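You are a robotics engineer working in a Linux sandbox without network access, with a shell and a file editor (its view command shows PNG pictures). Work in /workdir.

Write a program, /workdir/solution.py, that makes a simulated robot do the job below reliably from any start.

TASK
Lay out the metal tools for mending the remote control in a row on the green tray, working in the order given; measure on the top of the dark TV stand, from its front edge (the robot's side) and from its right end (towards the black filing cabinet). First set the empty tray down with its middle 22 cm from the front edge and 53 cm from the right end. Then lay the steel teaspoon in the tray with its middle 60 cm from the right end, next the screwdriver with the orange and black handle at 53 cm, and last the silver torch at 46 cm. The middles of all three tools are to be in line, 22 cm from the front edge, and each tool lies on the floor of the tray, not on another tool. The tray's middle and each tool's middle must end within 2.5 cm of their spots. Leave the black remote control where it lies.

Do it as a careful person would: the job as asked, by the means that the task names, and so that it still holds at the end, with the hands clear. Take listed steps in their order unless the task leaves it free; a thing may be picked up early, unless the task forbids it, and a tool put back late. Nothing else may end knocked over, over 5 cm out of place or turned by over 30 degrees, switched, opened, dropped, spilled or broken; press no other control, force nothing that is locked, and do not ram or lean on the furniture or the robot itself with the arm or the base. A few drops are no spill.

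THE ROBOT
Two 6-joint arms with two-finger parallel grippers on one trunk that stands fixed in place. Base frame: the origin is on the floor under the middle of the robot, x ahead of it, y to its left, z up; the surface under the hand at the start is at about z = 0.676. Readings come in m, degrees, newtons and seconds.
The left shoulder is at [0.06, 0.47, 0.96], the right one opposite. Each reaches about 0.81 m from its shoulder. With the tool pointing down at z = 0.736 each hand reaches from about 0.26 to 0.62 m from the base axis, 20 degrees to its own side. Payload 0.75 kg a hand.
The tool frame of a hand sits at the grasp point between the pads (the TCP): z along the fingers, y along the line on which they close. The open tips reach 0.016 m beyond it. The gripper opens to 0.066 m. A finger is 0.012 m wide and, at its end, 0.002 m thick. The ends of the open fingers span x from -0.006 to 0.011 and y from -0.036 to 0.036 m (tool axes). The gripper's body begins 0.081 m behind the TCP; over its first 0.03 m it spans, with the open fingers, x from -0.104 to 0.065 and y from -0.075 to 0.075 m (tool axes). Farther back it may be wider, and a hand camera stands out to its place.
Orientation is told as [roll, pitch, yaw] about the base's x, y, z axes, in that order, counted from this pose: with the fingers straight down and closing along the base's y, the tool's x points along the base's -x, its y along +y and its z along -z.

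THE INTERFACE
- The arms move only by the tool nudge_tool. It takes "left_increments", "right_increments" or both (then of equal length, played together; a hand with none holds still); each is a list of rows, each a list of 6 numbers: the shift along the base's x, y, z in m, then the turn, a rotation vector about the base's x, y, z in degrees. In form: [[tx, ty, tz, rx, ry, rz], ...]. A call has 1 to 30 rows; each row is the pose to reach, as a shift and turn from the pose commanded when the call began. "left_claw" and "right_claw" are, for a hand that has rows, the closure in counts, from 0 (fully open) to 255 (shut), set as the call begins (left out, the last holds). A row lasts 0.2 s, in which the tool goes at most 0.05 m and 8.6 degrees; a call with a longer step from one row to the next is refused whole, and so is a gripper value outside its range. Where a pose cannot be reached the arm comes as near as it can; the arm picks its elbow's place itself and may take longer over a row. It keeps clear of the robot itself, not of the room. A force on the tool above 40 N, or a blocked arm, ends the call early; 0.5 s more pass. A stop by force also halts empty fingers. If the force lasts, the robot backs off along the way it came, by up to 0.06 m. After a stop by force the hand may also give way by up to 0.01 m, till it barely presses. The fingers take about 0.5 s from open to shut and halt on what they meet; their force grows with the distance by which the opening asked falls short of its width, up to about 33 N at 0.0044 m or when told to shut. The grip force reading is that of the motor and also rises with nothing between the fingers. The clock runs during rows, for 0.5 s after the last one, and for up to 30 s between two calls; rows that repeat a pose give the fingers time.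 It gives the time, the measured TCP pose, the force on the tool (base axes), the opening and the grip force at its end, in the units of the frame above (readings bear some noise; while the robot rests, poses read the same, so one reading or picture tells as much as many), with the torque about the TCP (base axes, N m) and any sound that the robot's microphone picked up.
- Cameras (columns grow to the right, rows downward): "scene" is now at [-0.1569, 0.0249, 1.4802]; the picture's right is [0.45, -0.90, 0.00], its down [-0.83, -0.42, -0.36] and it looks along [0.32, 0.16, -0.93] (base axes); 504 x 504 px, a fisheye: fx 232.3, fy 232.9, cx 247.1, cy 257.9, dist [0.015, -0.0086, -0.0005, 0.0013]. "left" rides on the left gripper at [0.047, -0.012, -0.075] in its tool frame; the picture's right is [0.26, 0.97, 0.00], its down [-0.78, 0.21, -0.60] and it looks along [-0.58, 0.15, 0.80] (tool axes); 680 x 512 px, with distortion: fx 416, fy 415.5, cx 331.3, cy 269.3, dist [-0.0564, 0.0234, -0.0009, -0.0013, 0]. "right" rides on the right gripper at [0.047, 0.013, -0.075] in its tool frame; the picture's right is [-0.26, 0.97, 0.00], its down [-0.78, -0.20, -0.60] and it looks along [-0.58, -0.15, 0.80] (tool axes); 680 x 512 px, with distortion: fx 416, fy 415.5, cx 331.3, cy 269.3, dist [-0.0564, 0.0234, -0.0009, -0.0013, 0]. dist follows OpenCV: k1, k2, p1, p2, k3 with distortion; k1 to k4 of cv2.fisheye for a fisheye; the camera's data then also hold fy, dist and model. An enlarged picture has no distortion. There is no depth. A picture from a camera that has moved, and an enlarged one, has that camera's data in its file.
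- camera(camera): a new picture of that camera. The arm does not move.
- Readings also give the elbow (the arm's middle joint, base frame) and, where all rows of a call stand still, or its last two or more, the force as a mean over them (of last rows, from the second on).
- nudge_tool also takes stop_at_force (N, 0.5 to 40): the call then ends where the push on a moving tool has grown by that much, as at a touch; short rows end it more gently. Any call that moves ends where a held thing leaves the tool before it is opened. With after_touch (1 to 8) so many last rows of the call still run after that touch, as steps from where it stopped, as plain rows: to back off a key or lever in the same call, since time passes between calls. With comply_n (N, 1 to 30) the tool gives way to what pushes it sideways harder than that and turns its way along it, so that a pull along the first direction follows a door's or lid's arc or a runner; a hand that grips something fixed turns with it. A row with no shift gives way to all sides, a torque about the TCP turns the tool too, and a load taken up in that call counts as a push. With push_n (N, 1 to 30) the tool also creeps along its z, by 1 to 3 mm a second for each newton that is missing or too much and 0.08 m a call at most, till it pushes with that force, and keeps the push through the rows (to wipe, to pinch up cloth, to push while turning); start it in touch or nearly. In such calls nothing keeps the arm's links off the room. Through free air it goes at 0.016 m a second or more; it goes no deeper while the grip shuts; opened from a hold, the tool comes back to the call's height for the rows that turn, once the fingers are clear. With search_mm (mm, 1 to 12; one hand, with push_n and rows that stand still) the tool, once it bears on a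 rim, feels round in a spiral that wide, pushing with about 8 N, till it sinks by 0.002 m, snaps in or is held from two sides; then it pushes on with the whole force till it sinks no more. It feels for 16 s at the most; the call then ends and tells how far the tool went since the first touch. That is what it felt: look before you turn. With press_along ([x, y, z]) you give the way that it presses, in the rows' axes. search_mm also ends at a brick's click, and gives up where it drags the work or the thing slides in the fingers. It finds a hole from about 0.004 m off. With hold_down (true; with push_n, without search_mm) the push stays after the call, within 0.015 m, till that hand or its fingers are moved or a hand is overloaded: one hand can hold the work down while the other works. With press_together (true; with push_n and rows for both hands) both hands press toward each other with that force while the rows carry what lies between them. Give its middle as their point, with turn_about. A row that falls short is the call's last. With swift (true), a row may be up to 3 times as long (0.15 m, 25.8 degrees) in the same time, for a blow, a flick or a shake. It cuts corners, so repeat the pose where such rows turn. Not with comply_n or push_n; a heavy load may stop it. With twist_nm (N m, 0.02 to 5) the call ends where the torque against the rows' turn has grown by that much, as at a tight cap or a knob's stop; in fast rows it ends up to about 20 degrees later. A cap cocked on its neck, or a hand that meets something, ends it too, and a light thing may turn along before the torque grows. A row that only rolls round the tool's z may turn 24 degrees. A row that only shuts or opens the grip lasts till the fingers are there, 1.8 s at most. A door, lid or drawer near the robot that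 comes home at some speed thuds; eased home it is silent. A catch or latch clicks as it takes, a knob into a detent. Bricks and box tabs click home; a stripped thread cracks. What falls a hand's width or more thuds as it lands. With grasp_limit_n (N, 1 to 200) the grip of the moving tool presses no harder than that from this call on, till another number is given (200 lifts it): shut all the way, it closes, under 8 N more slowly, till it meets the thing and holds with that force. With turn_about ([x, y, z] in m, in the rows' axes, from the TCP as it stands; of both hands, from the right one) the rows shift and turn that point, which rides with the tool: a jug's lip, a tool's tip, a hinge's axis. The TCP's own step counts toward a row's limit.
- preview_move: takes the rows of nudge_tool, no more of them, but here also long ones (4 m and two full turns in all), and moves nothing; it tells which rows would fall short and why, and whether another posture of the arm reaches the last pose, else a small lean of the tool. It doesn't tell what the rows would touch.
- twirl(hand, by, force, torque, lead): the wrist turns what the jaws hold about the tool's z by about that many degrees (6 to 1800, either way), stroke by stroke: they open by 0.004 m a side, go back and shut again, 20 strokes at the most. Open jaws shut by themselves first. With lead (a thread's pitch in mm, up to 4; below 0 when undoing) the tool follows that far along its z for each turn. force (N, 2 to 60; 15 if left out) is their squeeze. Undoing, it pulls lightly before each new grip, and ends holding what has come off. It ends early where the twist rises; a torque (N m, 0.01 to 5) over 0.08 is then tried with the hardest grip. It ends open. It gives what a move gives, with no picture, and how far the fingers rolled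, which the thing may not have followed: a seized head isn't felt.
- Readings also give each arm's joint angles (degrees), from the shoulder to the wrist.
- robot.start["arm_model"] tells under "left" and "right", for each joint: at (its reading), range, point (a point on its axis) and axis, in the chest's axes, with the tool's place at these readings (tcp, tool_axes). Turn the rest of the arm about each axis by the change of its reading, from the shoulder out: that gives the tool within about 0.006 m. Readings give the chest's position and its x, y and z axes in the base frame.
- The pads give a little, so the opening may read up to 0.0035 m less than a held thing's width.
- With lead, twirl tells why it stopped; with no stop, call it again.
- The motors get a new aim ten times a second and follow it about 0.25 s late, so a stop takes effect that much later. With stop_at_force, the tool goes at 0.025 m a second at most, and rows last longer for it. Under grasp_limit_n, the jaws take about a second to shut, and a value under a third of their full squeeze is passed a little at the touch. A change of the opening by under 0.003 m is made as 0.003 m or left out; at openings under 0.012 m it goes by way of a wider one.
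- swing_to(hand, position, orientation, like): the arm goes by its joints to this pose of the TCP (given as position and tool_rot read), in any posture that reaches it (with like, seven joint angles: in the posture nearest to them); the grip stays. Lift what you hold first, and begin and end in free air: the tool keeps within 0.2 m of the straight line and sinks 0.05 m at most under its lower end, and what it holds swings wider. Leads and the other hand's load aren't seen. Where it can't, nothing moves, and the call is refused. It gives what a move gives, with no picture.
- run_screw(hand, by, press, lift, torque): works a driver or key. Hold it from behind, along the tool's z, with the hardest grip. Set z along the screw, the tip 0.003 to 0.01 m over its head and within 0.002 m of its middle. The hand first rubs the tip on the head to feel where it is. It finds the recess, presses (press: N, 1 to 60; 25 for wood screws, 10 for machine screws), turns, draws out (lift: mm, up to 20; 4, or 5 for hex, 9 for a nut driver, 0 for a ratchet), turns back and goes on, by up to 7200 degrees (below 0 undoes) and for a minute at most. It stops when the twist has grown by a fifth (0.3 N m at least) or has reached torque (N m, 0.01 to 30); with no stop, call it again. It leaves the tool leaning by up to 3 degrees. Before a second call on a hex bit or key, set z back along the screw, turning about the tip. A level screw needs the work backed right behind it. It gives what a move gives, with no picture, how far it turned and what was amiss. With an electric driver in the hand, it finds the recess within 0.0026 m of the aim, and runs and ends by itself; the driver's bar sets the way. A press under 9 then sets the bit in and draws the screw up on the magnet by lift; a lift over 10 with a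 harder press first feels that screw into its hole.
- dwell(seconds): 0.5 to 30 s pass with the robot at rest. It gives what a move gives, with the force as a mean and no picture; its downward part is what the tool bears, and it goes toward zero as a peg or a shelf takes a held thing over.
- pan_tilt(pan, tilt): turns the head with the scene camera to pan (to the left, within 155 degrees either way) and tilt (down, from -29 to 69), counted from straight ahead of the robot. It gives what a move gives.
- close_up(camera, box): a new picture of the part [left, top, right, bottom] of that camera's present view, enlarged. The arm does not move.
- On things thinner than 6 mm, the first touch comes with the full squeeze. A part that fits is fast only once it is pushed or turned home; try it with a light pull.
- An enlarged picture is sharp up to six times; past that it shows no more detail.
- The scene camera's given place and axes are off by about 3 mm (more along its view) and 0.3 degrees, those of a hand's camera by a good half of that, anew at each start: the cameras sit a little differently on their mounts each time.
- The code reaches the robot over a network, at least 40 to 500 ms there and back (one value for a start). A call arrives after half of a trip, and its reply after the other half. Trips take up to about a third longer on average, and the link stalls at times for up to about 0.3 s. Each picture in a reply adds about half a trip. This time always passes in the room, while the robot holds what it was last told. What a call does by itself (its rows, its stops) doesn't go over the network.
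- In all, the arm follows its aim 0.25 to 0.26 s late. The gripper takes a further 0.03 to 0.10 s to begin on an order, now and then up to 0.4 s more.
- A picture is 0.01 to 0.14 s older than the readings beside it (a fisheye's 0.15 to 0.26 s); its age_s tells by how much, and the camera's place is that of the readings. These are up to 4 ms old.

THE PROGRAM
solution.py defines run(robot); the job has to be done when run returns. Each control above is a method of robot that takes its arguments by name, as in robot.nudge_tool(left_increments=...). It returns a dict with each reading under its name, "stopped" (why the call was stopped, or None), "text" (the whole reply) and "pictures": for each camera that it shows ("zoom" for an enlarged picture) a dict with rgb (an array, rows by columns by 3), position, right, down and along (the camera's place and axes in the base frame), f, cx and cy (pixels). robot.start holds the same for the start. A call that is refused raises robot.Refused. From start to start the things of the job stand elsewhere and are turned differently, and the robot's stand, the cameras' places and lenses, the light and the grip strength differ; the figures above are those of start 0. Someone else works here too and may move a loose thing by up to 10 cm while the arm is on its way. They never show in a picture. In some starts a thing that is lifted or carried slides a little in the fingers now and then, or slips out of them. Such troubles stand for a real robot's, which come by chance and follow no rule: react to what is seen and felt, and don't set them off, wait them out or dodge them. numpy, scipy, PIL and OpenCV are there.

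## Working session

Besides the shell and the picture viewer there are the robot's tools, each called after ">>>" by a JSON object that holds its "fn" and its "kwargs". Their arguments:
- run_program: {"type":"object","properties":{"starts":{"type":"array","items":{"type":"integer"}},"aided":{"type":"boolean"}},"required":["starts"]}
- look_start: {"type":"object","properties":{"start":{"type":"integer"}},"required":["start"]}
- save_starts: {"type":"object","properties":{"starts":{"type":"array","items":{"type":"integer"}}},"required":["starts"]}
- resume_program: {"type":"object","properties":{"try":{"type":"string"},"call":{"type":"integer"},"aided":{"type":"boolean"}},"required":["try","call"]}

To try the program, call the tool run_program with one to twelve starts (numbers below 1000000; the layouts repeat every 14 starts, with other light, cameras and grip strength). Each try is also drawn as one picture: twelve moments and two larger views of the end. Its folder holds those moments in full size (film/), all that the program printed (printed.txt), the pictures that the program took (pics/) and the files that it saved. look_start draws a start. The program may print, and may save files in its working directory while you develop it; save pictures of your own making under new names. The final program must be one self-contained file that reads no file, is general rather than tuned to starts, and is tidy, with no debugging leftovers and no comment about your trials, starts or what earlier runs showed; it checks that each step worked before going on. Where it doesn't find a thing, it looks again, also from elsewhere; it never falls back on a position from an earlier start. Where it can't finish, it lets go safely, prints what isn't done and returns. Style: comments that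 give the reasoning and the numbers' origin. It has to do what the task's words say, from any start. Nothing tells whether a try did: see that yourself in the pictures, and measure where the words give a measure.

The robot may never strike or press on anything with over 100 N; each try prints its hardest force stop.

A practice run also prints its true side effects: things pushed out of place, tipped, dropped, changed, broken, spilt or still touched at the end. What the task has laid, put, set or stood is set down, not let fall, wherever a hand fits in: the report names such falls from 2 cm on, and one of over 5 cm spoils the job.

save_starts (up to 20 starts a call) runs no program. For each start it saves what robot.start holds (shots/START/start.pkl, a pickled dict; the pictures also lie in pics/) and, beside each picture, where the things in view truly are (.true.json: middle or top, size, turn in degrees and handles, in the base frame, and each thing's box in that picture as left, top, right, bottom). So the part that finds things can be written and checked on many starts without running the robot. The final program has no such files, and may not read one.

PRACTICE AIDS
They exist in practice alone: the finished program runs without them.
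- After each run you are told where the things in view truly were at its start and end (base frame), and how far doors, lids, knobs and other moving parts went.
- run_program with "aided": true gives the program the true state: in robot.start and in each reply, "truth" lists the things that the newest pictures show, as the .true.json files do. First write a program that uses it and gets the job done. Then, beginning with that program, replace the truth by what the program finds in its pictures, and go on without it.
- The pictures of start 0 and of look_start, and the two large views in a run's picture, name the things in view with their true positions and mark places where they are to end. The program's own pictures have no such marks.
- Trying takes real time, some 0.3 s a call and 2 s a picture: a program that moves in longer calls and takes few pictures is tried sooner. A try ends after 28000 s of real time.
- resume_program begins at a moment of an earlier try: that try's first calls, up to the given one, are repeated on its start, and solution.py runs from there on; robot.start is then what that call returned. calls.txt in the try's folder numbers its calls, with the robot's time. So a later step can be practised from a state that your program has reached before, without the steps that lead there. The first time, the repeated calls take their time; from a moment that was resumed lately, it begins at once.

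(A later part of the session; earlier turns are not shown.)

View /workdir/tmp/a.png

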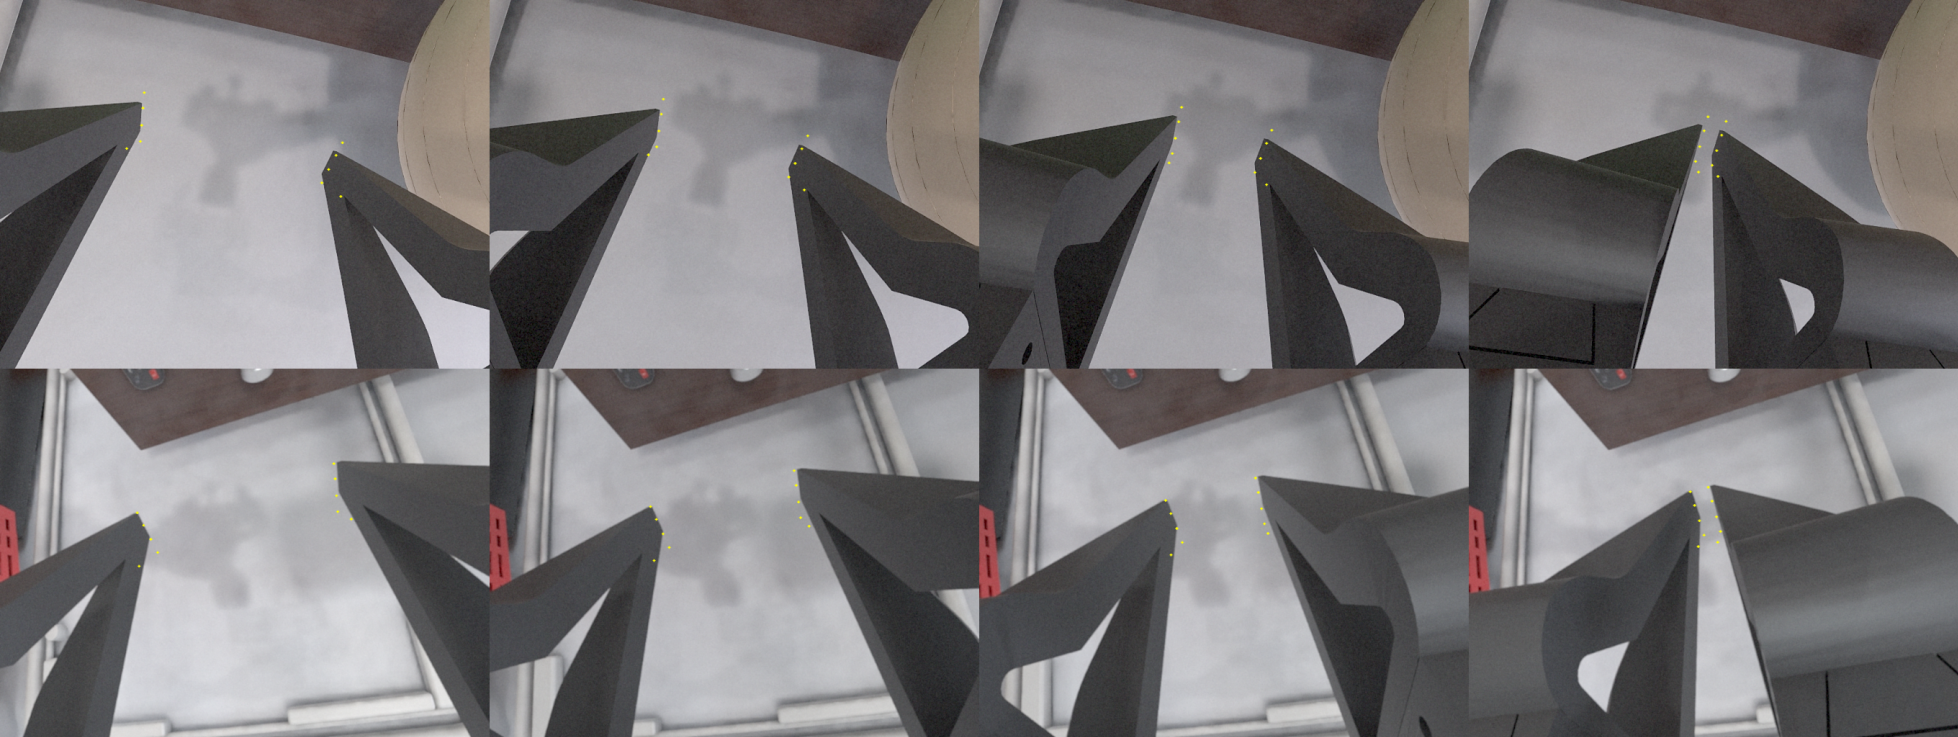

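```bash
cd /workdir; ls; ls dev runs; cat dev/base.py
```

```text
dev
pics
runs
shots
solution.py
start0
tmp
dev:
base.py
e1.py
e2.py
e3.py
e4.py
fit0.py
mont.py
t1.py
t10.py
t11.py
t12.py
t13.py
t2.py
t3.py
t4.py
t5.py
t6.py
t7.py
t8.py
t9.py

runs:
002_start1
003_start2
004_start9
005_start1
005_start12
005_start6
005_start7
006_start4
007_start10
007_start13
007_start3
007_start4
007_start6
007_start8
import numpy as np, cv2, pickle, time, json
from scipy.spatial.transform import Rotation as Rot

DOWN = np.diag([-1.0, 1.0, -1.0])
def rot(v): return Rot.from_rotvec(v).as_matrix()
def rotvec(R): return Rot.from_matrix(R).as_rotvec()
def from_rpy(rpy): return Rot.from_euler('xyz', rpy, degrees=True).as_matrix() @ DOWN
def to_rpy(R): return Rot.from_matrix(R @ DOWN).as_euler('xyz', degrees=True)

class View:
    def __init__(s, pic):
        s.rgb = pic.get('rgb'); s.p = np.array(pic['position'], float)
        R = np.array([pic['right'], pic['down'], pic['along']], float).T
        u, _, vt = np.linalg.svd(R); s.R = u @ vt
        s.f = pic['f']; s.fy = pic.get('fy', pic['f']); s.cx = pic['cx']; s.cy = pic['cy']
        s.dist = np.array(pic.get('dist', np.zeros(5)), float); s.model = pic.get('model', 'radial')
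    def project(s, P):
        c = (np.asarray(P, float) - s.p) @ s.R
        x, y = c[..., 0] / c[..., 2], c[..., 1] / c[..., 2]
        if s.model == 'fisheye':
            r = np.hypot(c[..., 0], c[..., 1]) + 1e-12; th = np.arctan2(r, c[..., 2]); k = s.dist
            d = th * (1 + k[0]*th**2 + k[1]*th**4 + k[2]*th**6 + k[3]*th**8)
            x, y = d * c[..., 0] / r, d * c[..., 1] / r
        else:
            k1, k2, p1, p2, k3 = s.dist; r2 = x*x + y*y; g = 1 + k1*r2 + k2*r2**2 + k3*r2**3
            x, y = x*g + 2*p1*x*y + p2*(r2 + 2*x*x), y*g + p1*(r2 + 2*y*y) + 2*p2*x*y
        return np.stack([s.f*x + s.cx, s.fy*y + s.cy], -1)
    def ray(s, uv):
        uv = np.asarray(uv, float).reshape(-1, 1, 2); K = np.array([[s.f,0,s.cx],[0,s.fy,s.cy],[0,0,1]])
        n = cv2.fisheye.undistortPoints(uv, K, s.dist) if s.model == 'fisheye' else cv2.undistortPoints(uv, K, s.dist)
        n = n.reshape(-1, 2)
        return np.c_[n, np.ones(len(n))] @ s.R.T
    def on_plane(s, uv, z):
        d = s.ray(uv); return s.p + d * ((z - s.p[2]) / d[:, 2:3])

class Chain:
    def __init__(s, m, chest):
        keep = [i for i, (a, b) in enumerate(m['range']) if b > a]
        s.keep = keep
        s.at = np.radians(m['at'])[keep]; s.range = np.radians(m['range'])[keep]
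        s.pt = np.array(m['point'])[keep] + chest; s.ax = np.array(m['axis'])[keep]
        s.ax /= np.linalg.norm(s.ax, axis=1)[:, None]
        s.tcp = np.array(m['tcp']) + chest
        u, _, vt = np.linalg.svd(np.array(m['tool_axes']).T); s.R0 = u @ vt
    def fk(s, q, jac=False):
        R = np.eye(3); t = np.zeros(3); P = []; A = []
        for p, a, d in zip(s.pt, s.ax, q - s.at):
            P.append(R @ p + t); A.append(R @ a)
            Q = cv2.Rodrigues(a * d)[0]; t = R @ (p - Q @ p) + t; R = R @ Q
        p = R @ s.tcp + t
        if jac:
            P = np.array(P); A = np.array(A)
            return p, R @ s.R0, np.vstack([np.cross(A, p - P).T, A.T]), P
        return p, R @ s.R0
    def ik(s, p, R, q):
        q = q.copy()
        for _ in range(60):
            a, B, J, _ = s.fk(q, True)
            e = np.r_[p - a, rotvec(R @ B.T)]
            if np.abs(e).max() < 1e-5: return q
            dq = np.linalg.solve(J.T @ J + 1e-5*np.eye(6), J.T @ e)
            q += dq * min(1, 0.3 / np.abs(dq).max())
        return None

class Mover:
    def __init__(s, robot):
        s.r = robot; s.last = robot.start; s.log = []
        st = robot.start
        s.cmd = {h: (np.array(st[h+'_position']), from_rpy(st[h+'_tool_rot'])) for h in ('left', 'right')}
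    def go(s, h, p, R, step=0.03, hold=0, claw=None, **kw):
        p0, R0 = s.cmd[h]; d = np.array(p) - p0; w = np.degrees(rotvec(R @ R0.T))
        n = int(max(1, np.ceil(np.linalg.norm(d)/step), np.ceil(np.linalg.norm(w)/7)))
        assert n + hold <= 30
        rows = [list(map(float, np.r_[d, w] * (i+1) / n)) for i in range(n)]; rows += [rows[-1]] * hold
        a = {h+'_increments': rows}
        if claw is not None: a[h+'_claw'] = claw
        r = s.r.nudge_tool(**a, **kw); s.last = r
        s.cmd[h] = (np.array(p, float), R)
        s.log.append(('go', h, np.array(p, float), R, r))
        print(h, 'cmd', np.round(p, 4), np.round(to_rpy(R), 1), 'got', r[h+'_position'], r[h+'_tool_rot'], 'F', r[h+'_force'], 'op', r[h+'_opening'], r[h+'_grip_force'], r['stopped'])
        return r
    def pic(s, cam, box=None):
        r = s.r.camera(camera=cam) if box is None else s.r.close_up(camera=cam, box=box)
        s.log.append(('pic', cam, box, r, s.last)); return list(r['pictures'].values())[0]
    def save(s): pickle.dump((s.r.start, s.log), open('log.pkl', 'wb'))
```

```bash
cd /workdir; cat dev/fit0.py; cat dev/t1.py; cat dev/mont.py
```

```text
from base import *
from scipy.spatial import cKDTree
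TOP=0.676
def tube(st):
    a=np.linspace(0,2*np.pi,24,endpoint=False); st=np.array(st,float)/1000
    return np.stack([np.stack([s+0*a,w*np.cos(a),z+h*np.sin(a)],-1) for s,z,w,h in st])
def rod(prof,z0,slope): return tube([(s,z0+slope*s,r,r) for s,r in prof])
def trayrings():
    r=0.008; pts=[]
    for k,(sx,sy) in enumerate([(1,1),(-1,1),(-1,-1),(1,-1)]):
        for a in np.linspace(0,np.pi/2,5)+k*np.pi/2: pts.append([sx*(0.125-r)+r*np.cos(a),sy*(0.165-r)+r*np.sin(a)])
    pts=np.array(pts); pts=np.concatenate([np.linspace(a,b,30 if np.linalg.norm(a-b)>.02 else 1,endpoint=False) for a,b in zip(pts,np.roll(pts,-1,0))])
    return np.stack([np.c_[pts,np.full(len(pts),z)] for z in (0,0.04)])
SH={'teaspoon':tube([(-70,2,2.3,1),(-67,2,4.6,1),(-50,3,4.5,1),(-25,7.2,3.7,1),(0,11.3,2.4,1),(20,13.5,2.2,1),(25,13,3.9,1),(30,12,10,1),(37,11.2,13.5,1),(45,11.2,14.7,1),(55,11.4,13,1),(64,12,8,1),(69,12,2,1)]),
 'cross screwdriver':rod([(-102,7),(-99.5,13),(-94.5,16.5),(-54,16.7),(-36,15),(-21,12.4),(-12,13.5),(-5,13.2),(-1,9.8),(0.5,2.5),(89,2.5)],12,-0.053),
 'torch':rod([(-80.5,13.8),(-80,14.6),(21,14.6),(30,16.7),(43,21.6),(79,21.6),(80.5,20.4)],19.1,0.048),
 'tent peg tray':trayrings()}
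def place(rings,x,y,yaw,z=TOP):
    return rings@rot([0,0,yaw]).T+[x,y,z]
def outline(W,eye,n=80):
    z0=W[...,2].min(); k=(eye[2]-z0)/(eye[2]-W[...,2]); S=eye[:2]+(W[...,:2]-eye[:2])*k[...,None]
    lo=S.reshape(-1,2).min(0)-0.004; res=(S.reshape(-1,2).max(0)-lo+0.004).max()/1000
    U=(S-lo)/res; m=np.zeros(U.reshape(-1,2).max(0).astype(int)[::-1]+10,np.uint8)
    for a,b in zip(U[:-1],U[1:]): cv2.fillConvexPoly(m,cv2.convexHull(np.round(np.vstack([a,b])*16).astype(np.int32)),255,shift=4)
    c=max(cv2.findContours(m,cv2.RETR_EXTERNAL,cv2.CHAIN_APPROX_NONE)[0],key=len)[:,0].astype(float)
    i=np.linspace(0,len(c),n,endpoint=False).astype(int); t=c[(i+8)%len(c)]-c[i-8]; t/=np.linalg.norm(t,axis=1)[:,None]+1e-9
    f=np.linspace(0,1,8)[:,None,None,None]
    Ud=(U[:-1]*f+U[1:]*(1-f)).reshape(-1,2); zd=(W[:-1]*f+W[1:]*(1-f)).reshape(-1,3)[:,2]
    z=zd[cKDTree(Ud).query(c[i])[1]]
    Q=c[i]*res+lo; P=np.c_[eye[:2]+(Q-eye[:2])*((eye[2]-z)/(eye[2]-z0))[:,None],z]
    return P,np.c_[t,0*z]
def world(truth,eye):
    Ps=[];Ts=[];Ks=[]
    for t in truth:
        n=t['name']
        if n in SH:
            P,T=outline(place(SH[n],*t['centre'][:2],np.radians(t['yaw'])),eye,160 if 'tray' in n else 80)
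        elif n=='tv stand top':
            x,y,_=t['top']; a=np.arange(0,1.1,0.01); b=np.arange(0,0.45,0.01)
            P=np.vstack([np.c_[0*a+x+.225,y-.509+a,0*a+TOP],np.c_[0*a+x-.225,y-.509+a,0*a+TOP],np.c_[x-.225+b,0*b+y-.509,0*b+TOP]])
            T=np.vstack([np.tile([0,1,0],(2*len(a),1)),np.tile([1,0,0],(len(b),1))])
        else: continue
        Ps.append(P);Ts.append(T);Ks+= [n]*len(P)
    return np.vstack(Ps),np.vstack(Ts),np.array(Ks)
import copy
def moved(v,e):
    w=copy.copy(v); w.R=rot(e[3:])@v.R; w.p=v.p+e[:3]; return w
def sample(img,uv):
    return cv2.remap(img,uv[...,0].astype(np.float32),uv[...,1].astype(np.float32),cv2.INTER_LINEAR,borderMode=cv2.BORDER_REPLICATE)
def visible(v,P):
    c=(P-v.p)@v.R; ok=(c[:,2]>0.02)&(np.hypot(c[:,0],c[:,1])<1.3*c[:,2]); uv=v.project(P); h,w=v.rgb.shape[:2]
    return ok&(uv[:,0]>3)&(uv[:,0]<w-4)&(uv[:,1]>3)&(uv[:,1]<h-4)
def normals(v,P,T):
    uv=v.project(P); t=v.project(P+1e-4*T)-uv; t/=np.linalg.norm(t,axis=1)[:,None]+1e-12
    return uv,np.c_[t[:,1],-t[:,0]]
def refine(v,P,T,e,sig,sched=(20,12,8,5,4,3),img=None):
    if img is None: img=cv2.GaussianBlur(v.rgb.astype(np.float32),(0,0),1.0)
    for L in sched:
        w=moved(v,e); ok=visible(w,P); p,t=P[ok],T[ok]
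        if ok.sum()<10: return e,0
        uv,n=normals(w,p,t); d=np.arange(-L-1,L+1.1,0.5); tg=np.c_[-n[:,1],n[:,0]]
        S=sum(sample(img,uv[:,None]+d[None,:,None]*n[:,None]+k*tg[:,None]) for k in (-3,-1.5,0,1.5,3))/5
        g=np.linalg.norm(S[:,4:]-S[:,:-4],axis=-1); d=d[2:-2]
        sc=g*np.exp(-0.5*(d/L*1.2)**2); i=sc.argmax(1); r=d[i]; gm=g[np.arange(len(i)),i]; wt=gm**2/(gm**2+15**2)
        tgt=uv+r[:,None]*n
        for _ in range(4):
            w=moved(v,e); u0=w.project(p); res=((tgt-u0)*n).sum(1)
            J=np.stack([((moved(v,e+1e-5*k).project(p)-u0)*n).sum(1)/1e-5 for k in np.eye(6)],1)
            W=wt/(1+(res/max(1.2,L/4))**2)**2/2.0**2
            e=e+np.linalg.solve(J.T@(J*W[:,None])+np.diag(1/sig**2),J.T@(W*res)-e/sig**2)
    refine.H=J.T@(J*W[:,None]); refine.g=J.T@(W*res)+refine.H@e
    return e,(wt/(1+(res/1.5)**2)).sum()
def draw(v,P,im=None,col=(0,255,255)):
    if im is None: im=((v.rgb[...,::-1]/255.)**0.8*255).astype(np.uint8).copy()
    for u in v.project(P[visible(v,P)]): cv2.circle(im,(int(u[0]*8),int(u[1]*8)),10,col,-1,cv2.LINE_AA,3)
    return im
def solve(v,truth,n=60):
    P,T,K=world(truth,v.p); sig=np.r_[[0.015]*3,[0.08]*3]; rng=np.random.default_rng(0)
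    img=cv2.GaussianBlur(v.rgb.astype(np.float32),(0,0),1.0)
    R=[refine(v,P,T,np.r_[rng.normal(0,0.004,3),rng.normal(0,0.045,3)],sig,img=img) for _ in range(n)]
    e,s=max(R,key=lambda r:r[1]); P,T,K=world(truth,moved(v,e).p); e,s=refine(v,P,T,e,sig,(6,4,3),img)
    return e,s,P
from base import *
from mont import mont
st,log=pickle.load(open('../runs/004_start9/log.pkl','rb'))
pics=[l for l in log if l[0]=='pic']
def ortho(v,x0,x1,y0,y1,z,res):
    xs=np.arange(x1,x0,-res); ys=np.arange(y1,y0,-res)
    X,Y=np.meshgrid(xs,ys,indexing='ij'); uv=v.project(np.stack([X,Y,X*0+z],-1)).astype(np.float32)
    return cv2.remap(v.rgb[...,::-1].copy(),uv[...,0],uv[...,1],cv2.INTER_CUBIC)
if __name__=='__main__':
    V=[View(list(l[3]['pictures'].values())[0]) for l in pics]
    for v in V: print(v.p,v.f,v.cx,v.cy,v.rgb.shape)
    # stand edges
    v=V[6]; im=ortho(v,0.15,0.8,-0.6,0.0,0.676,0.001).astype(float).mean(2)
    for y in (-0.1,-0.2,-0.4):
        c=im[:,int((0-y)*1000)]; g=np.abs(np.diff(c)); i=np.argsort(-g)[:6]; print(y,[(round(0.8-k/1000-0.0005,4),int(g[k])) for k in i])
    for x in (0.65,0.6,0.35,0.3):
        c=im[int((0.8-x)*1000),400:]; g=np.abs(np.diff(c)); i=np.argsort(-g)[:4]; print(x,[(round(-0.4-k/1000-0.0005,4),int(g[k])) for k in i])
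    ims=[]
    for s in (0,3,6,8):
        d=pickle.load(open(f'../shots/{s}/start.pkl','rb')); v=View(d['pictures']['scene'])
        im=ortho(v,0.1,0.85,-0.7,0.8,0.676,0.002)
        im=((im/255.)**0.55*255).astype(np.uint8)
        t=[t for t in json.load(open(f'../shots/{s}/pics/000_scene.true.json'))['things'] if 'top' in t][0]['top']
        for dx in (-.225,.225):
            for dy in (-.51,.51): cv2.circle(im,(int((0.8-t[1]-dy)/.002),int((0.85-t[0]-dx)/.002)),3,(0,255,0),1)
        ims.append(im)
    mont(ims,2,'../tmp/a.png')
import sys,cv2,numpy as np
def mont(ims,cols,out,scale=1.0,gamma=1.0):
    ims=[cv2.imread(i) if isinstance(i,str) else i for i in ims]
    h=max(i.shape[0] for i in ims); w=max(i.shape[1] for i in ims)
    rows=(len(ims)+cols-1)//cols
    M=np.zeros((rows*h,cols*w,3),np.uint8)
    for k,i in enumerate(ims): M[(k//cols)*h:(k//cols)*h+i.shape[0],(k%cols)*w:(k%cols)*w+i.shape[1]]=i
    if gamma!=1: M=((M/255.)**gamma*255).astype(np.uint8)
    if scale!=1: M=cv2.resize(M,None,fx=scale,fy=scale,interpolation=cv2.INTER_AREA if scale<1 else cv2.INTER_CUBIC)
    cv2.imwrite(out,M)
if __name__=='__main__':
    mont(sys.argv[5:],int(sys.argv[2]),sys.argv[1],float(sys.argv[3]),float(sys.argv[4]))
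```

```bash
cd /workdir; cat dev/t10.py; cat solution.py | tail -80
```

```text
from base import *
from scipy.optimize import minimize
np.set_printoptions(linewidth=200,suppress=True,precision=2)
def sk(v): return np.array([[0,-v[2],v[1]],[v[2],0,-v[0]],[-v[1],v[0],0]])
sets=pickle.load(open('../tmp/sets.pkl','rb'))
Z=np.zeros((3,3));I=np.eye(3); d=np.pi/180; mm=1e-3
def basis(q,p,R,J,P):
    B={}
    for i in range(6): B[f'off{i+1}']=J[:,i:i+1]*d
    B['worldT']=np.vstack([I,Z])*mm; B['worldR']=np.vstack([Z,I])*d
    B['toolT']=np.vstack([R,Z])*mm; B['toolR']=np.vstack([Z,R])*d
    B['baseR']=np.vstack([-sk(p-P[1]),I])*d
    for i in range(6): B[f'gain{i+1}']=J[:,i:i+1]*d*(q[i]-[.7,.5,1.5,0,1.1,.7][i])
    B['len']=np.vstack([np.stack([(P[2]-P[1])/.3,(P[4]-P[2])/.3],1),np.zeros((3,2))])*mm
    for i in (1,2,3,4):
        ms=[((P[2]+P[1])/2,.8),((P[4]+P[2])/2,.9),((P[4]+p)/2,.8)][{1:0,2:1,3:2,4:2}[i]:]
        tq=sum(J[3:,i]@np.cross(c-P[i],[0,0,-9.8*m]) for c,m in ms)
        B[f'grav{i+1}']=J[:,i:i+1]*tq*d
    return B
names=list(basis(*sets[0][2][0][:5]))
data=[]
for run,h,S in sets:
    Bs=[basis(*s[:5]) for s in S]; Ks=[]
    for n in names:
        F=np.vstack([b[n] for b in Bs]); Ks.append(F@F.T)
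    m=len(S); N=np.zeros((6*m,6*m))
    for i,s in enumerate(S): N[6*i:6*i+6,6*i:6*i+6]=s[6]
    Ks.append(np.diag(np.tile([1,1,1,0,0,0],m))*mm**2); Ks.append(np.diag(np.tile([0,0,0,1,1,1],m))*d**2)
    data.append((np.array(Ks),N,np.concatenate([s[5] for s in S])))
names+=['noiseT','noiseR']
keep=[np.ones(len(y)//6,bool) for _,_,y in data]
def nll(x):
    f=0;g=np.zeros(len(x))
    for (Ks,N,y),k in zip(data,keep):
        k=np.repeat(k,6); Ks=Ks[:,k][:,:,k]; K=np.tensordot(np.exp(2*x),Ks,1)+N[k][:,k]; Ki=np.linalg.inv(K); a=Ki@y[k]
        f+=.5*y[k]@a+.5*np.linalg.slogdet(K)[1]; g+=np.exp(2*x)*np.einsum('kij,ij->k',Ks,Ki-np.outer(a,a))
    return f,g
x=np.zeros(len(names))
for it in range(4):
    x=minimize(nll,np.maximum(x,-2),jac=True,method='L-BFGS-B',bounds=[(-5,4)]*len(x)).x
    print({n:round(float(np.exp(v)),2) for n,v in zip(names,x)})
    E=[]
    for (Ks,N,y),k in zip(data,keep):
        K=np.tensordot(np.exp(2*x),Ks,1)+N; new=k.copy()
        for i in range(len(k)):
            o=k.copy(); o[i]=False; o=np.repeat(o,6); s=slice(6*i,6*i+6); G=np.linalg.solve(K[o][:,o],K[o][:,s]).T
            r=y[s]-G@y[o]; C=K[s,s]-G@K[o][:,s]; chi=r@np.linalg.solve(C,r); new[i]=chi<25
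            if new[i]: E.append(r/np.r_[[mm]*3,[d]*3])
        k[:]=new
    print('kept',sum(k.sum() for k in keep),sum(len(k) for k in keep),'loo rms',np.sqrt((np.array(E)**2).mean(0)))
    w=copy.copy(v); w.R=rot(e[3:])@v.R; w.p=v.p+e[:3]; return w
def sample(img,uv):
    return cv2.remap(img,uv[...,0].astype(np.float32),uv[...,1].astype(np.float32),cv2.INTER_LINEAR,borderMode=cv2.BORDER_REPLICATE)
def visible(v,P):
    c=(P-v.p)@v.R; ok=(c[:,2]>0.02)&(np.hypot(c[:,0],c[:,1])<1.3*c[:,2]); uv=v.project(P); h,w=v.rgb.shape[:2]
    return ok&(uv[:,0]>3)&(uv[:,0]<w-4)&(uv[:,1]>3)&(uv[:,1]<h-4)
def normals(v,P,T):
    uv=v.project(P); t=v.project(P+1e-4*T)-uv; t/=np.linalg.norm(t,axis=1)[:,None]+1e-12
    return uv,np.c_[t[:,1],-t[:,0]]
def refine(v,P,T,e,sig,sched=(20,12,8,5,4,3),img=None):
    if img is None: img=cv2.GaussianBlur(v.rgb.astype(np.float32),(0,0),1.0)
    for L in sched:
        w=moved(v,e); ok=visible(w,P); p,t=P[ok],T[ok]
        if ok.sum()<10: return e,0
        uv,n=normals(w,p,t); d=np.arange(-L-1,L+1.1,0.5); tg=np.c_[-n[:,1],n[:,0]]
        S=sum(sample(img,uv[:,None]+d[None,:,None]*n[:,None]+k*tg[:,None]) for k in (-3,-1.5,0,1.5,3))/5
        g=np.linalg.norm(S[:,4:]-S[:,:-4],axis=-1); d=d[2:-2]
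        sc=g*np.exp(-0.5*(d/L*1.2)**2); i=sc.argmax(1); r=d[i]; gm=g[np.arange(len(i)),i]; wt=gm**2/(gm**2+15**2)
        tgt=uv+r[:,None]*n
        for _ in range(4):
            w=moved(v,e); u0=w.project(p); res=((tgt-u0)*n).sum(1)
            J=np.stack([((moved(v,e+1e-5*k).project(p)-u0)*n).sum(1)/1e-5 for k in np.eye(6)],1)
            W=wt/(1+(res/max(1.2,L/4))**2)**2/2.0**2
            e=e+np.linalg.solve(J.T@(J*W[:,None])+np.diag(1/sig**2),J.T@(W*res)-e/sig**2)
    refine.H=J.T@(J*W[:,None]); refine.g=J.T@(W*res)+refine.H@e
    return e,(wt/(1+(res/1.5)**2)).sum()
def draw(v,P,im=None,col=(0,255,255)):
    if im is None: im=((v.rgb[...,::-1]/255.)**0.8*255).astype(np.uint8).copy()
    for u in v.project(P[visible(v,P)]): cv2.circle(im,(int(u[0]*8),int(u[1]*8)),10,col,-1,cv2.LINE_AA,3)
    return im
def solve(v,truth,n=60):
    P,T,K=world(truth,v.p); sig=np.r_[[0.015]*3,[0.08]*3]; rng=np.random.default_rng(0)
    img=cv2.GaussianBlur(v.rgb.astype(np.float32),(0,0),1.0)
    R=[refine(v,P,T,np.r_[rng.normal(0,0.004,3),rng.normal(0,0.045,3)],sig,img=img) for _ in range(n)]
    e,s=max(R,key=lambda r:r[1]); P,T,K=world(truth,moved(v,e).p); e,s=refine(v,P,T,e,sig,(6,4,3),img)
    return e,s,P
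def run(robot):
    m = Mover(robot); truth = robot.start['truth']
    T = {t['name']: t for t in truth}
    robot.pan_tilt(pan=0, tilt=50)
    for h, y in (('left', .3), ('right', -.3)):
        r = robot.swing_to(hand=h, position=[0.45, y, 1.05], orientation=[0,-40,0])
        m.cmd[h] = (np.array([0.45, y, 1.05]), from_rpy([0,-40,0]))
        for claw in (0, 70, 140, 230):
            m.go(h, *m.cmd[h], hold=3, claw=claw); m.pic(h)
        m.go(h, [0.35, y, 1.05], from_rpy([0,0,0]), claw=0)
    err = {}
    def cal(h):
        v = View(m.pic(h)); T.update({t['name']: t for t in m.log[-1][3]['truth']})
        e, s, P = solve(v, list(T.values()), 30)
        err[h] = (e[:3] + np.cross(e[3:], np.array(m.last[h+'_position']) - v.p), e[3:]); print('cal', s, err[h][0]*1000, np.degrees(e[3:]))
    def go(h, p, rpy, **kw):
        r = m.go(h, np.array(p) - err[h][0], rot(-err[h][1]) @ from_rpy(rpy), **kw)
        if r['stopped']: m.cmd[h] = (np.array(r[h+'_position']), from_rpy(r[h+'_tool_rot'])); print(r['stopped'])
    def tell(n, cam=None):
        r = robot.dwell(seconds=.5)
        m.pic('scene', [170,190,330,320])
        T.update({t['name']: t for t in m.log[-1][3]['truth']})
        print('   TRUTH', [{k: t[k] for k in ('centre','yaw','tilt','foot_top_z')} for t in m.log[-1][3]['truth'] if t['name'] == n], r['left_mean force'], r['left_torque'])
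        if cam: m.pic(cam)
    c = np.array(T['tent peg tray']['centre']); g = np.array(T['tv stand top']['top']) + [-.005, .021, 0]
    w = c + [-0.124, 0, 0]
    m.go('left', w + [0,0,.15], from_rpy([0,0,-90]), hold=1); cal('left')
    go('left', w + [0,0,.06], [0,0,-90], hold=10); tell('tent peg tray')
    w = np.array(T['tent peg tray']['centre']) + [-0.124, 0, 0]
    go('left', w + [0,0,.06], [0,0,-90], hold=1); cal('left')
    go('left', w + [0,0,.02], [0,0,-90], hold=1, step=.015, claw=100)
    go('left', w + [0,0,-.02], [0,0,-90], step=.002, stop_at_force=6)
    print('TOUCH tips above floor (mm)', (m.last['left_position'][2] + err['left'][0][2] - .016 - .68) * 1000)
    go('left', w + [0,0,.03], [0,0,-90], hold=1)
    go('left', w + [0,0,.006], [0,0,-90], hold=1, step=.005)
    go('left', w + [0,0,.006], [0,0,-90], hold=3, claw=255); tell('tent peg tray')
    go('left', w + [0,0,.04], [0,0,-90], hold=1, step=.01); tell('tent peg tray')
    go('left', w + [0,0,.08], [0,0,-90], hold=1, step=.01); tell('tent peg tray', 'left')
    w = np.r_[g[0]-.124, g[1], w[2]]
    go('left', w + [0,0,.08], [0,0,-90], hold=1, step=.02); tell('tent peg tray')
    go('left', w + [0,0,.006], [0,0,-90], hold=1, step=.005); tell('tent peg tray')
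    go('left', w + [0,0,.006], [0,0,-90], hold=3, claw=120)
    go('left', w + [0,0,.15], [0,0,-90], hold=1); tell('tent peg tray')
    m.save()
```

```bash
cd /workdir; ls runs/007_start4 runs/007_start4/pics | head -60; python3 - <<'E'
import json
for s in range(14):
    d=json.load(open(f'shots/{s}/pics/000_scene.true.json'))
    out=[]
    for t in d['things']:
        c=t.get('centre') or t.get('top')
        out.append(f"{t['name'][:8]} {c[0]:.3f},{c[1]:.3f} y{t.get('yaw')}")
    print(s,' | '.join(out))
E
```

```text
runs/007_start4:
calls.txt
film
film.png
log.pkl
pics
printed.txt
solution.py

runs/007_start4/pics:
000_left.json
000_left.png
000_right.json
000_right.png
000_scene.json
000_scene.png
004_left.json
004_left.png
007_left.json
007_left.png
009_left.json
009_left.png
011_left.json
011_left.png
016_right.json
016_right.png
018_right.json
018_right.png
021_right.json
021_right.png
023_right.json
023_right.png
027_left.json
027_left.png
031_zoom.json
031_zoom.png
033_left.json
033_left.png
042_zoom.json
042_zoom.png
045_zoom.json
045_zoom.png
049_zoom.json
049_zoom.png
050_left.json
050_left.png
054_zoom.json
054_zoom.png
058_zoom.json
058_zoom.png
063_zoom.json
063_zoom.png
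0 tent peg 0.494,0.187 y0.0 | tv stand 0.523,0.079 y-90.0 | teaspoon 0.315,-0.016 y-90.0 | cross sc 0.593,-0.123 y0.0 | torch 0.476,-0.205 y0.0 | remote c 0.520,-0.301 y-90.0
1 tent peg 0.438,0.200 y0.0 | tv stand 0.473,-0.021 y-90.0 | teaspoon 0.310,-0.227 y-90.0 | cross sc 0.582,-0.271 y0.0 | torch 0.449,-0.358 y0.0 | remote c 0.470,-0.510 y-90.0
2 tent peg 0.410,0.280 y0.0 | tv stand 0.423,0.029 y-90.0 | teaspoon 0.296,-0.074 y-90.0 | cross sc 0.551,-0.157 y0.0 | torch 0.368,-0.248 y0.0 | remote c 0.420,-0.348 y-90.0
3 tent peg 0.560,0.136 y0.0 | tv stand 0.523,-0.021 y-90.0 | teaspoon 0.336,-0.270 y-90.0 | cross sc 0.524,-0.310 y0.0 | torch 0.531,-0.376 y0.0 | remote c 0.482,-0.440 y-90.0
4 tent peg 0.457,0.280 y0.0 | tv stand 0.473,-0.021 y-90.0 | teaspoon 0.345,-0.154 y-90.0 | cross sc 0.608,-0.193 y0.0 | torch 0.498,-0.325 y0.0 | remote c 0.515,-0.440 y-90.0
5 tent peg 0.386,0.122 y0.0 | tv stand 0.423,-0.021 y-90.0 | teaspoon 0.274,-0.218 y-90.0 | cross sc 0.424,-0.229 y0.0 | torch 0.392,-0.370 y0.0 | remote c 0.420,-0.495 y-90.0
6 tent peg 0.486,0.299 y0.0 | tv stand 0.523,0.029 y-90.0 | teaspoon 0.398,-0.197 y-90.0 | cross sc 0.666,-0.148 y0.0 | torch 0.576,-0.242 y0.0 | remote c 0.520,-0.365 y-90.0
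7 tent peg 0.386,0.149 y0.0 | tv stand 0.423,0.029 y-90.0 | teaspoon 0.297,-0.138 y-90.0 | cross sc 0.498,-0.150 y0.0 | torch 0.469,-0.253 y0.0 | remote c 0.420,-0.334 y-90.0
8 tent peg 0.504,0.263 y0.0 | tv stand 0.523,-0.021 y-90.0 | teaspoon 0.313,-0.190 y-90.0 | cross sc 0.570,-0.233 y0.0 | torch 0.578,-0.300 y0.0 | remote c 0.551,-0.440 y-90.0
9 tent peg 0.434,0.173 y0.0 | tv stand 0.473,0.029 y-90.0 | teaspoon 0.361,-0.281 y-90.0 | cross sc 0.540,-0.195 y0.0 | torch 0.586,-0.346 y0.0 | remote c 0.470,-0.462 y-90.0
10 tent peg 0.486,0.169 y0.0 | tv stand 0.523,0.079 y-90.0 | teaspoon 0.360,-0.238 y-90.0 | cross sc 0.595,-0.104 y0.0 | torch 0.504,-0.276 y0.0 | remote c 0.556,-0.340 y-90.0
11 tent peg 0.392,0.264 y0.0 | tv stand 0.423,-0.021 y-90.0 | teaspoon 0.295,-0.104 y-90.0 | cross sc 0.538,-0.201 y0.0 | torch 0.443,-0.323 y0.0 | remote c 0.420,-0.388 y-90.0
12 tent peg 0.546,0.215 y0.0 | tv stand 0.523,-0.021 y-90.0 | teaspoon 0.331,-0.195 y-90.0 | cross sc 0.575,-0.253 y0.0 | torch 0.568,-0.304 y0.0 | remote c 0.520,-0.395 y-90.0
13 tent peg 0.489,0.204 y0.0 | tv stand 0.523,-0.021 y-90.0 | teaspoon 0.347,-0.132 y-90.0 | cross sc 0.637,-0.216 y0.0 | torch 0.591,-0.304 y0.0 | remote c 0.482,-0.440 y-90.0
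```

View /workdir/start0/pics/000_scene.png

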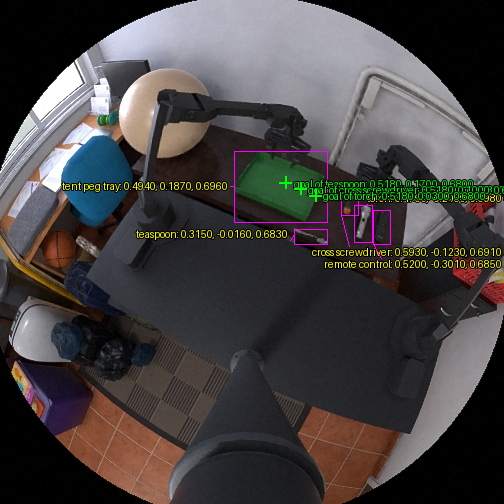

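```bash
cd /workdir; ls runs/004_start9/pics runs/005_start12/pics | grep png | tr '\n' ' '; python3 - <<'E'
import pickle,sys
sys.path.insert(0,'dev')
from base import *
for r in ('004_start9','005_start12','003_start2'):
    try: st,log=pickle.load(open(f'runs/{r}/log.pkl','rb'))
    except Exception as e: print(r,e); continue
    print(r,[(l[1],l[2]) for l in log if l[0]=='pic'])
print(st['arm_model']['left'])
E
```

```text
000_left.png 000_right.png 000_scene.png 005_scene.png 006_zoom.png 007_zoom.png 008_zoom.png 009_zoom.png 010_zoom.png 011_zoom.png 012_zoom.png 015_right.png 017_right.png 019_right.png 023_right.png 026_right.png 028_right.png 032_right.png 034_right.png 036_right.png 040_left.png 043_left.png 045_left.png 048_left.png 050_left.png 053_left.png 000_left.png 000_right.png 000_scene.png 005_zoom.png 006_zoom.png 009_right.png 015_right.png 021_right.png 026_right.png 028_right.png 035_right.png 041_right.png 045_right.png 048_right.png 055_right.png 061_right.png 065_right.png 068_right.png 074_right.png 081_right.png 085_right.png 088_right.png 094_right.png 101_left.png 107_left.png 113_left.png 118_left.png 120_left.png 126_left.png 132_left.png 136_left.png 139_left.png 145_left.png 150_left.png 155_left.png 157_left.png 163_left.png 168_left.png 172_left.png 175_left.png 180_left.png 004_start9 [('scene', None), ('scene', [276, 255, 352, 331]), ('scene', [251, 221, 327, 297]), ('scene', [281, 212, 357, 288]), ('scene', [308, 233, 384, 309]), ('scene', [151, 222, 261, 332]), ('scene', [225, 206, 385, 366]), ('scene', [109, 206, 269, 366]), ('right', None), ('right', None), ('right', None), ('right', None), ('right', None), ('right', None), ('right', None), ('right', None), ('right', None), ('left', None), ('left', None), ('left', None), ('left',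 None), ('left', None), ('left', None)]
005_start12 [('scene', [140, 190, 270, 320]), ('scene', [240, 190, 370, 320]), ('right', None), ('right', None), ('right', None), ('right', None), ('right', None), ('right', None), ('right', None), ('right', None), ('right', None), ('right', None), ('right', None), ('right', None), ('right', None), ('right', None), ('right', None), ('right', None), ('right', None), ('right', None), ('left', None), ('left', None), ('left', None), ('left', None), ('left', None), ('left', None), ('left', None), ('left', None), ('left', None), ('left', None), ('left', None), ('left', None), ('left', None), ('left', None), ('left', None), ('left', None), ('left', None), ('left', None)]
003_start2 too many values to unpack (expected 2)
{'at': [47.81, 37.22, 0.0, 64.8, 0.02, 78.84, 47.67], 'range': [[-175.0, 175.0], [-104.0, 70.0], [0.0, 0.0], [2.0, 178.0], [-175.0, 175.0], [-105.0, 126.0], [-175.0, 175.0]], 'point': [[0.06, 0.47, -0.0481], [0.06, 0.47, 0.0], [0.06, 0.47, 0.0], [0.2137, 0.3004, 0.2029], [0.3451, 0.1555, 0.1613], [0.4108, 0.083, 0.1404], [0.4097, 0.0841, 0.0357]], 'axis': [[0.0, 0.0, -1.0], [0.7409, 0.6716, 0.0], [0.0, 0.0, 0.0], [0.7409, 0.6716, 0.0], [-0.6569, 0.7247, 0.2081], [0.7409, 0.6717, -0.0003], [0.0102, -0.0108, 0.9999]], 'slides': [False, False, False, False, False, False, False], 'tcp': [0.4088, 0.0852, -0.0593], 'tool_axes': [[-1.0, 0.0014, 0.0094], [0.0015, 0.9999, 0.0107], [-0.0094, 0.0108, -0.9999]]}
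```

```bash
cd /workdir; python3 dev/mont.py tmp/a.png 2 1.4 0.7 runs/005_start12/pics/005_zoom.png runs/005_start12/pics/006_zoom.png runs/005_start6/pics/005_zoom.png runs/005_start6/pics/006_zoom.png; cd runs/005_start12/pics; python3 ../../../dev/mont.py ../../../tmp/b.png 4 0.6 0.7 009_right.png 015_right.png 021_right.png 026_right.png 028_right.png 035_right.png 041_right.png 045_right.png 048_right.png 055_right.png 061_right.png 065_right.png 101_left.png 107_left.png 120_left.png 139_left.png
```

```text
(no output)
```

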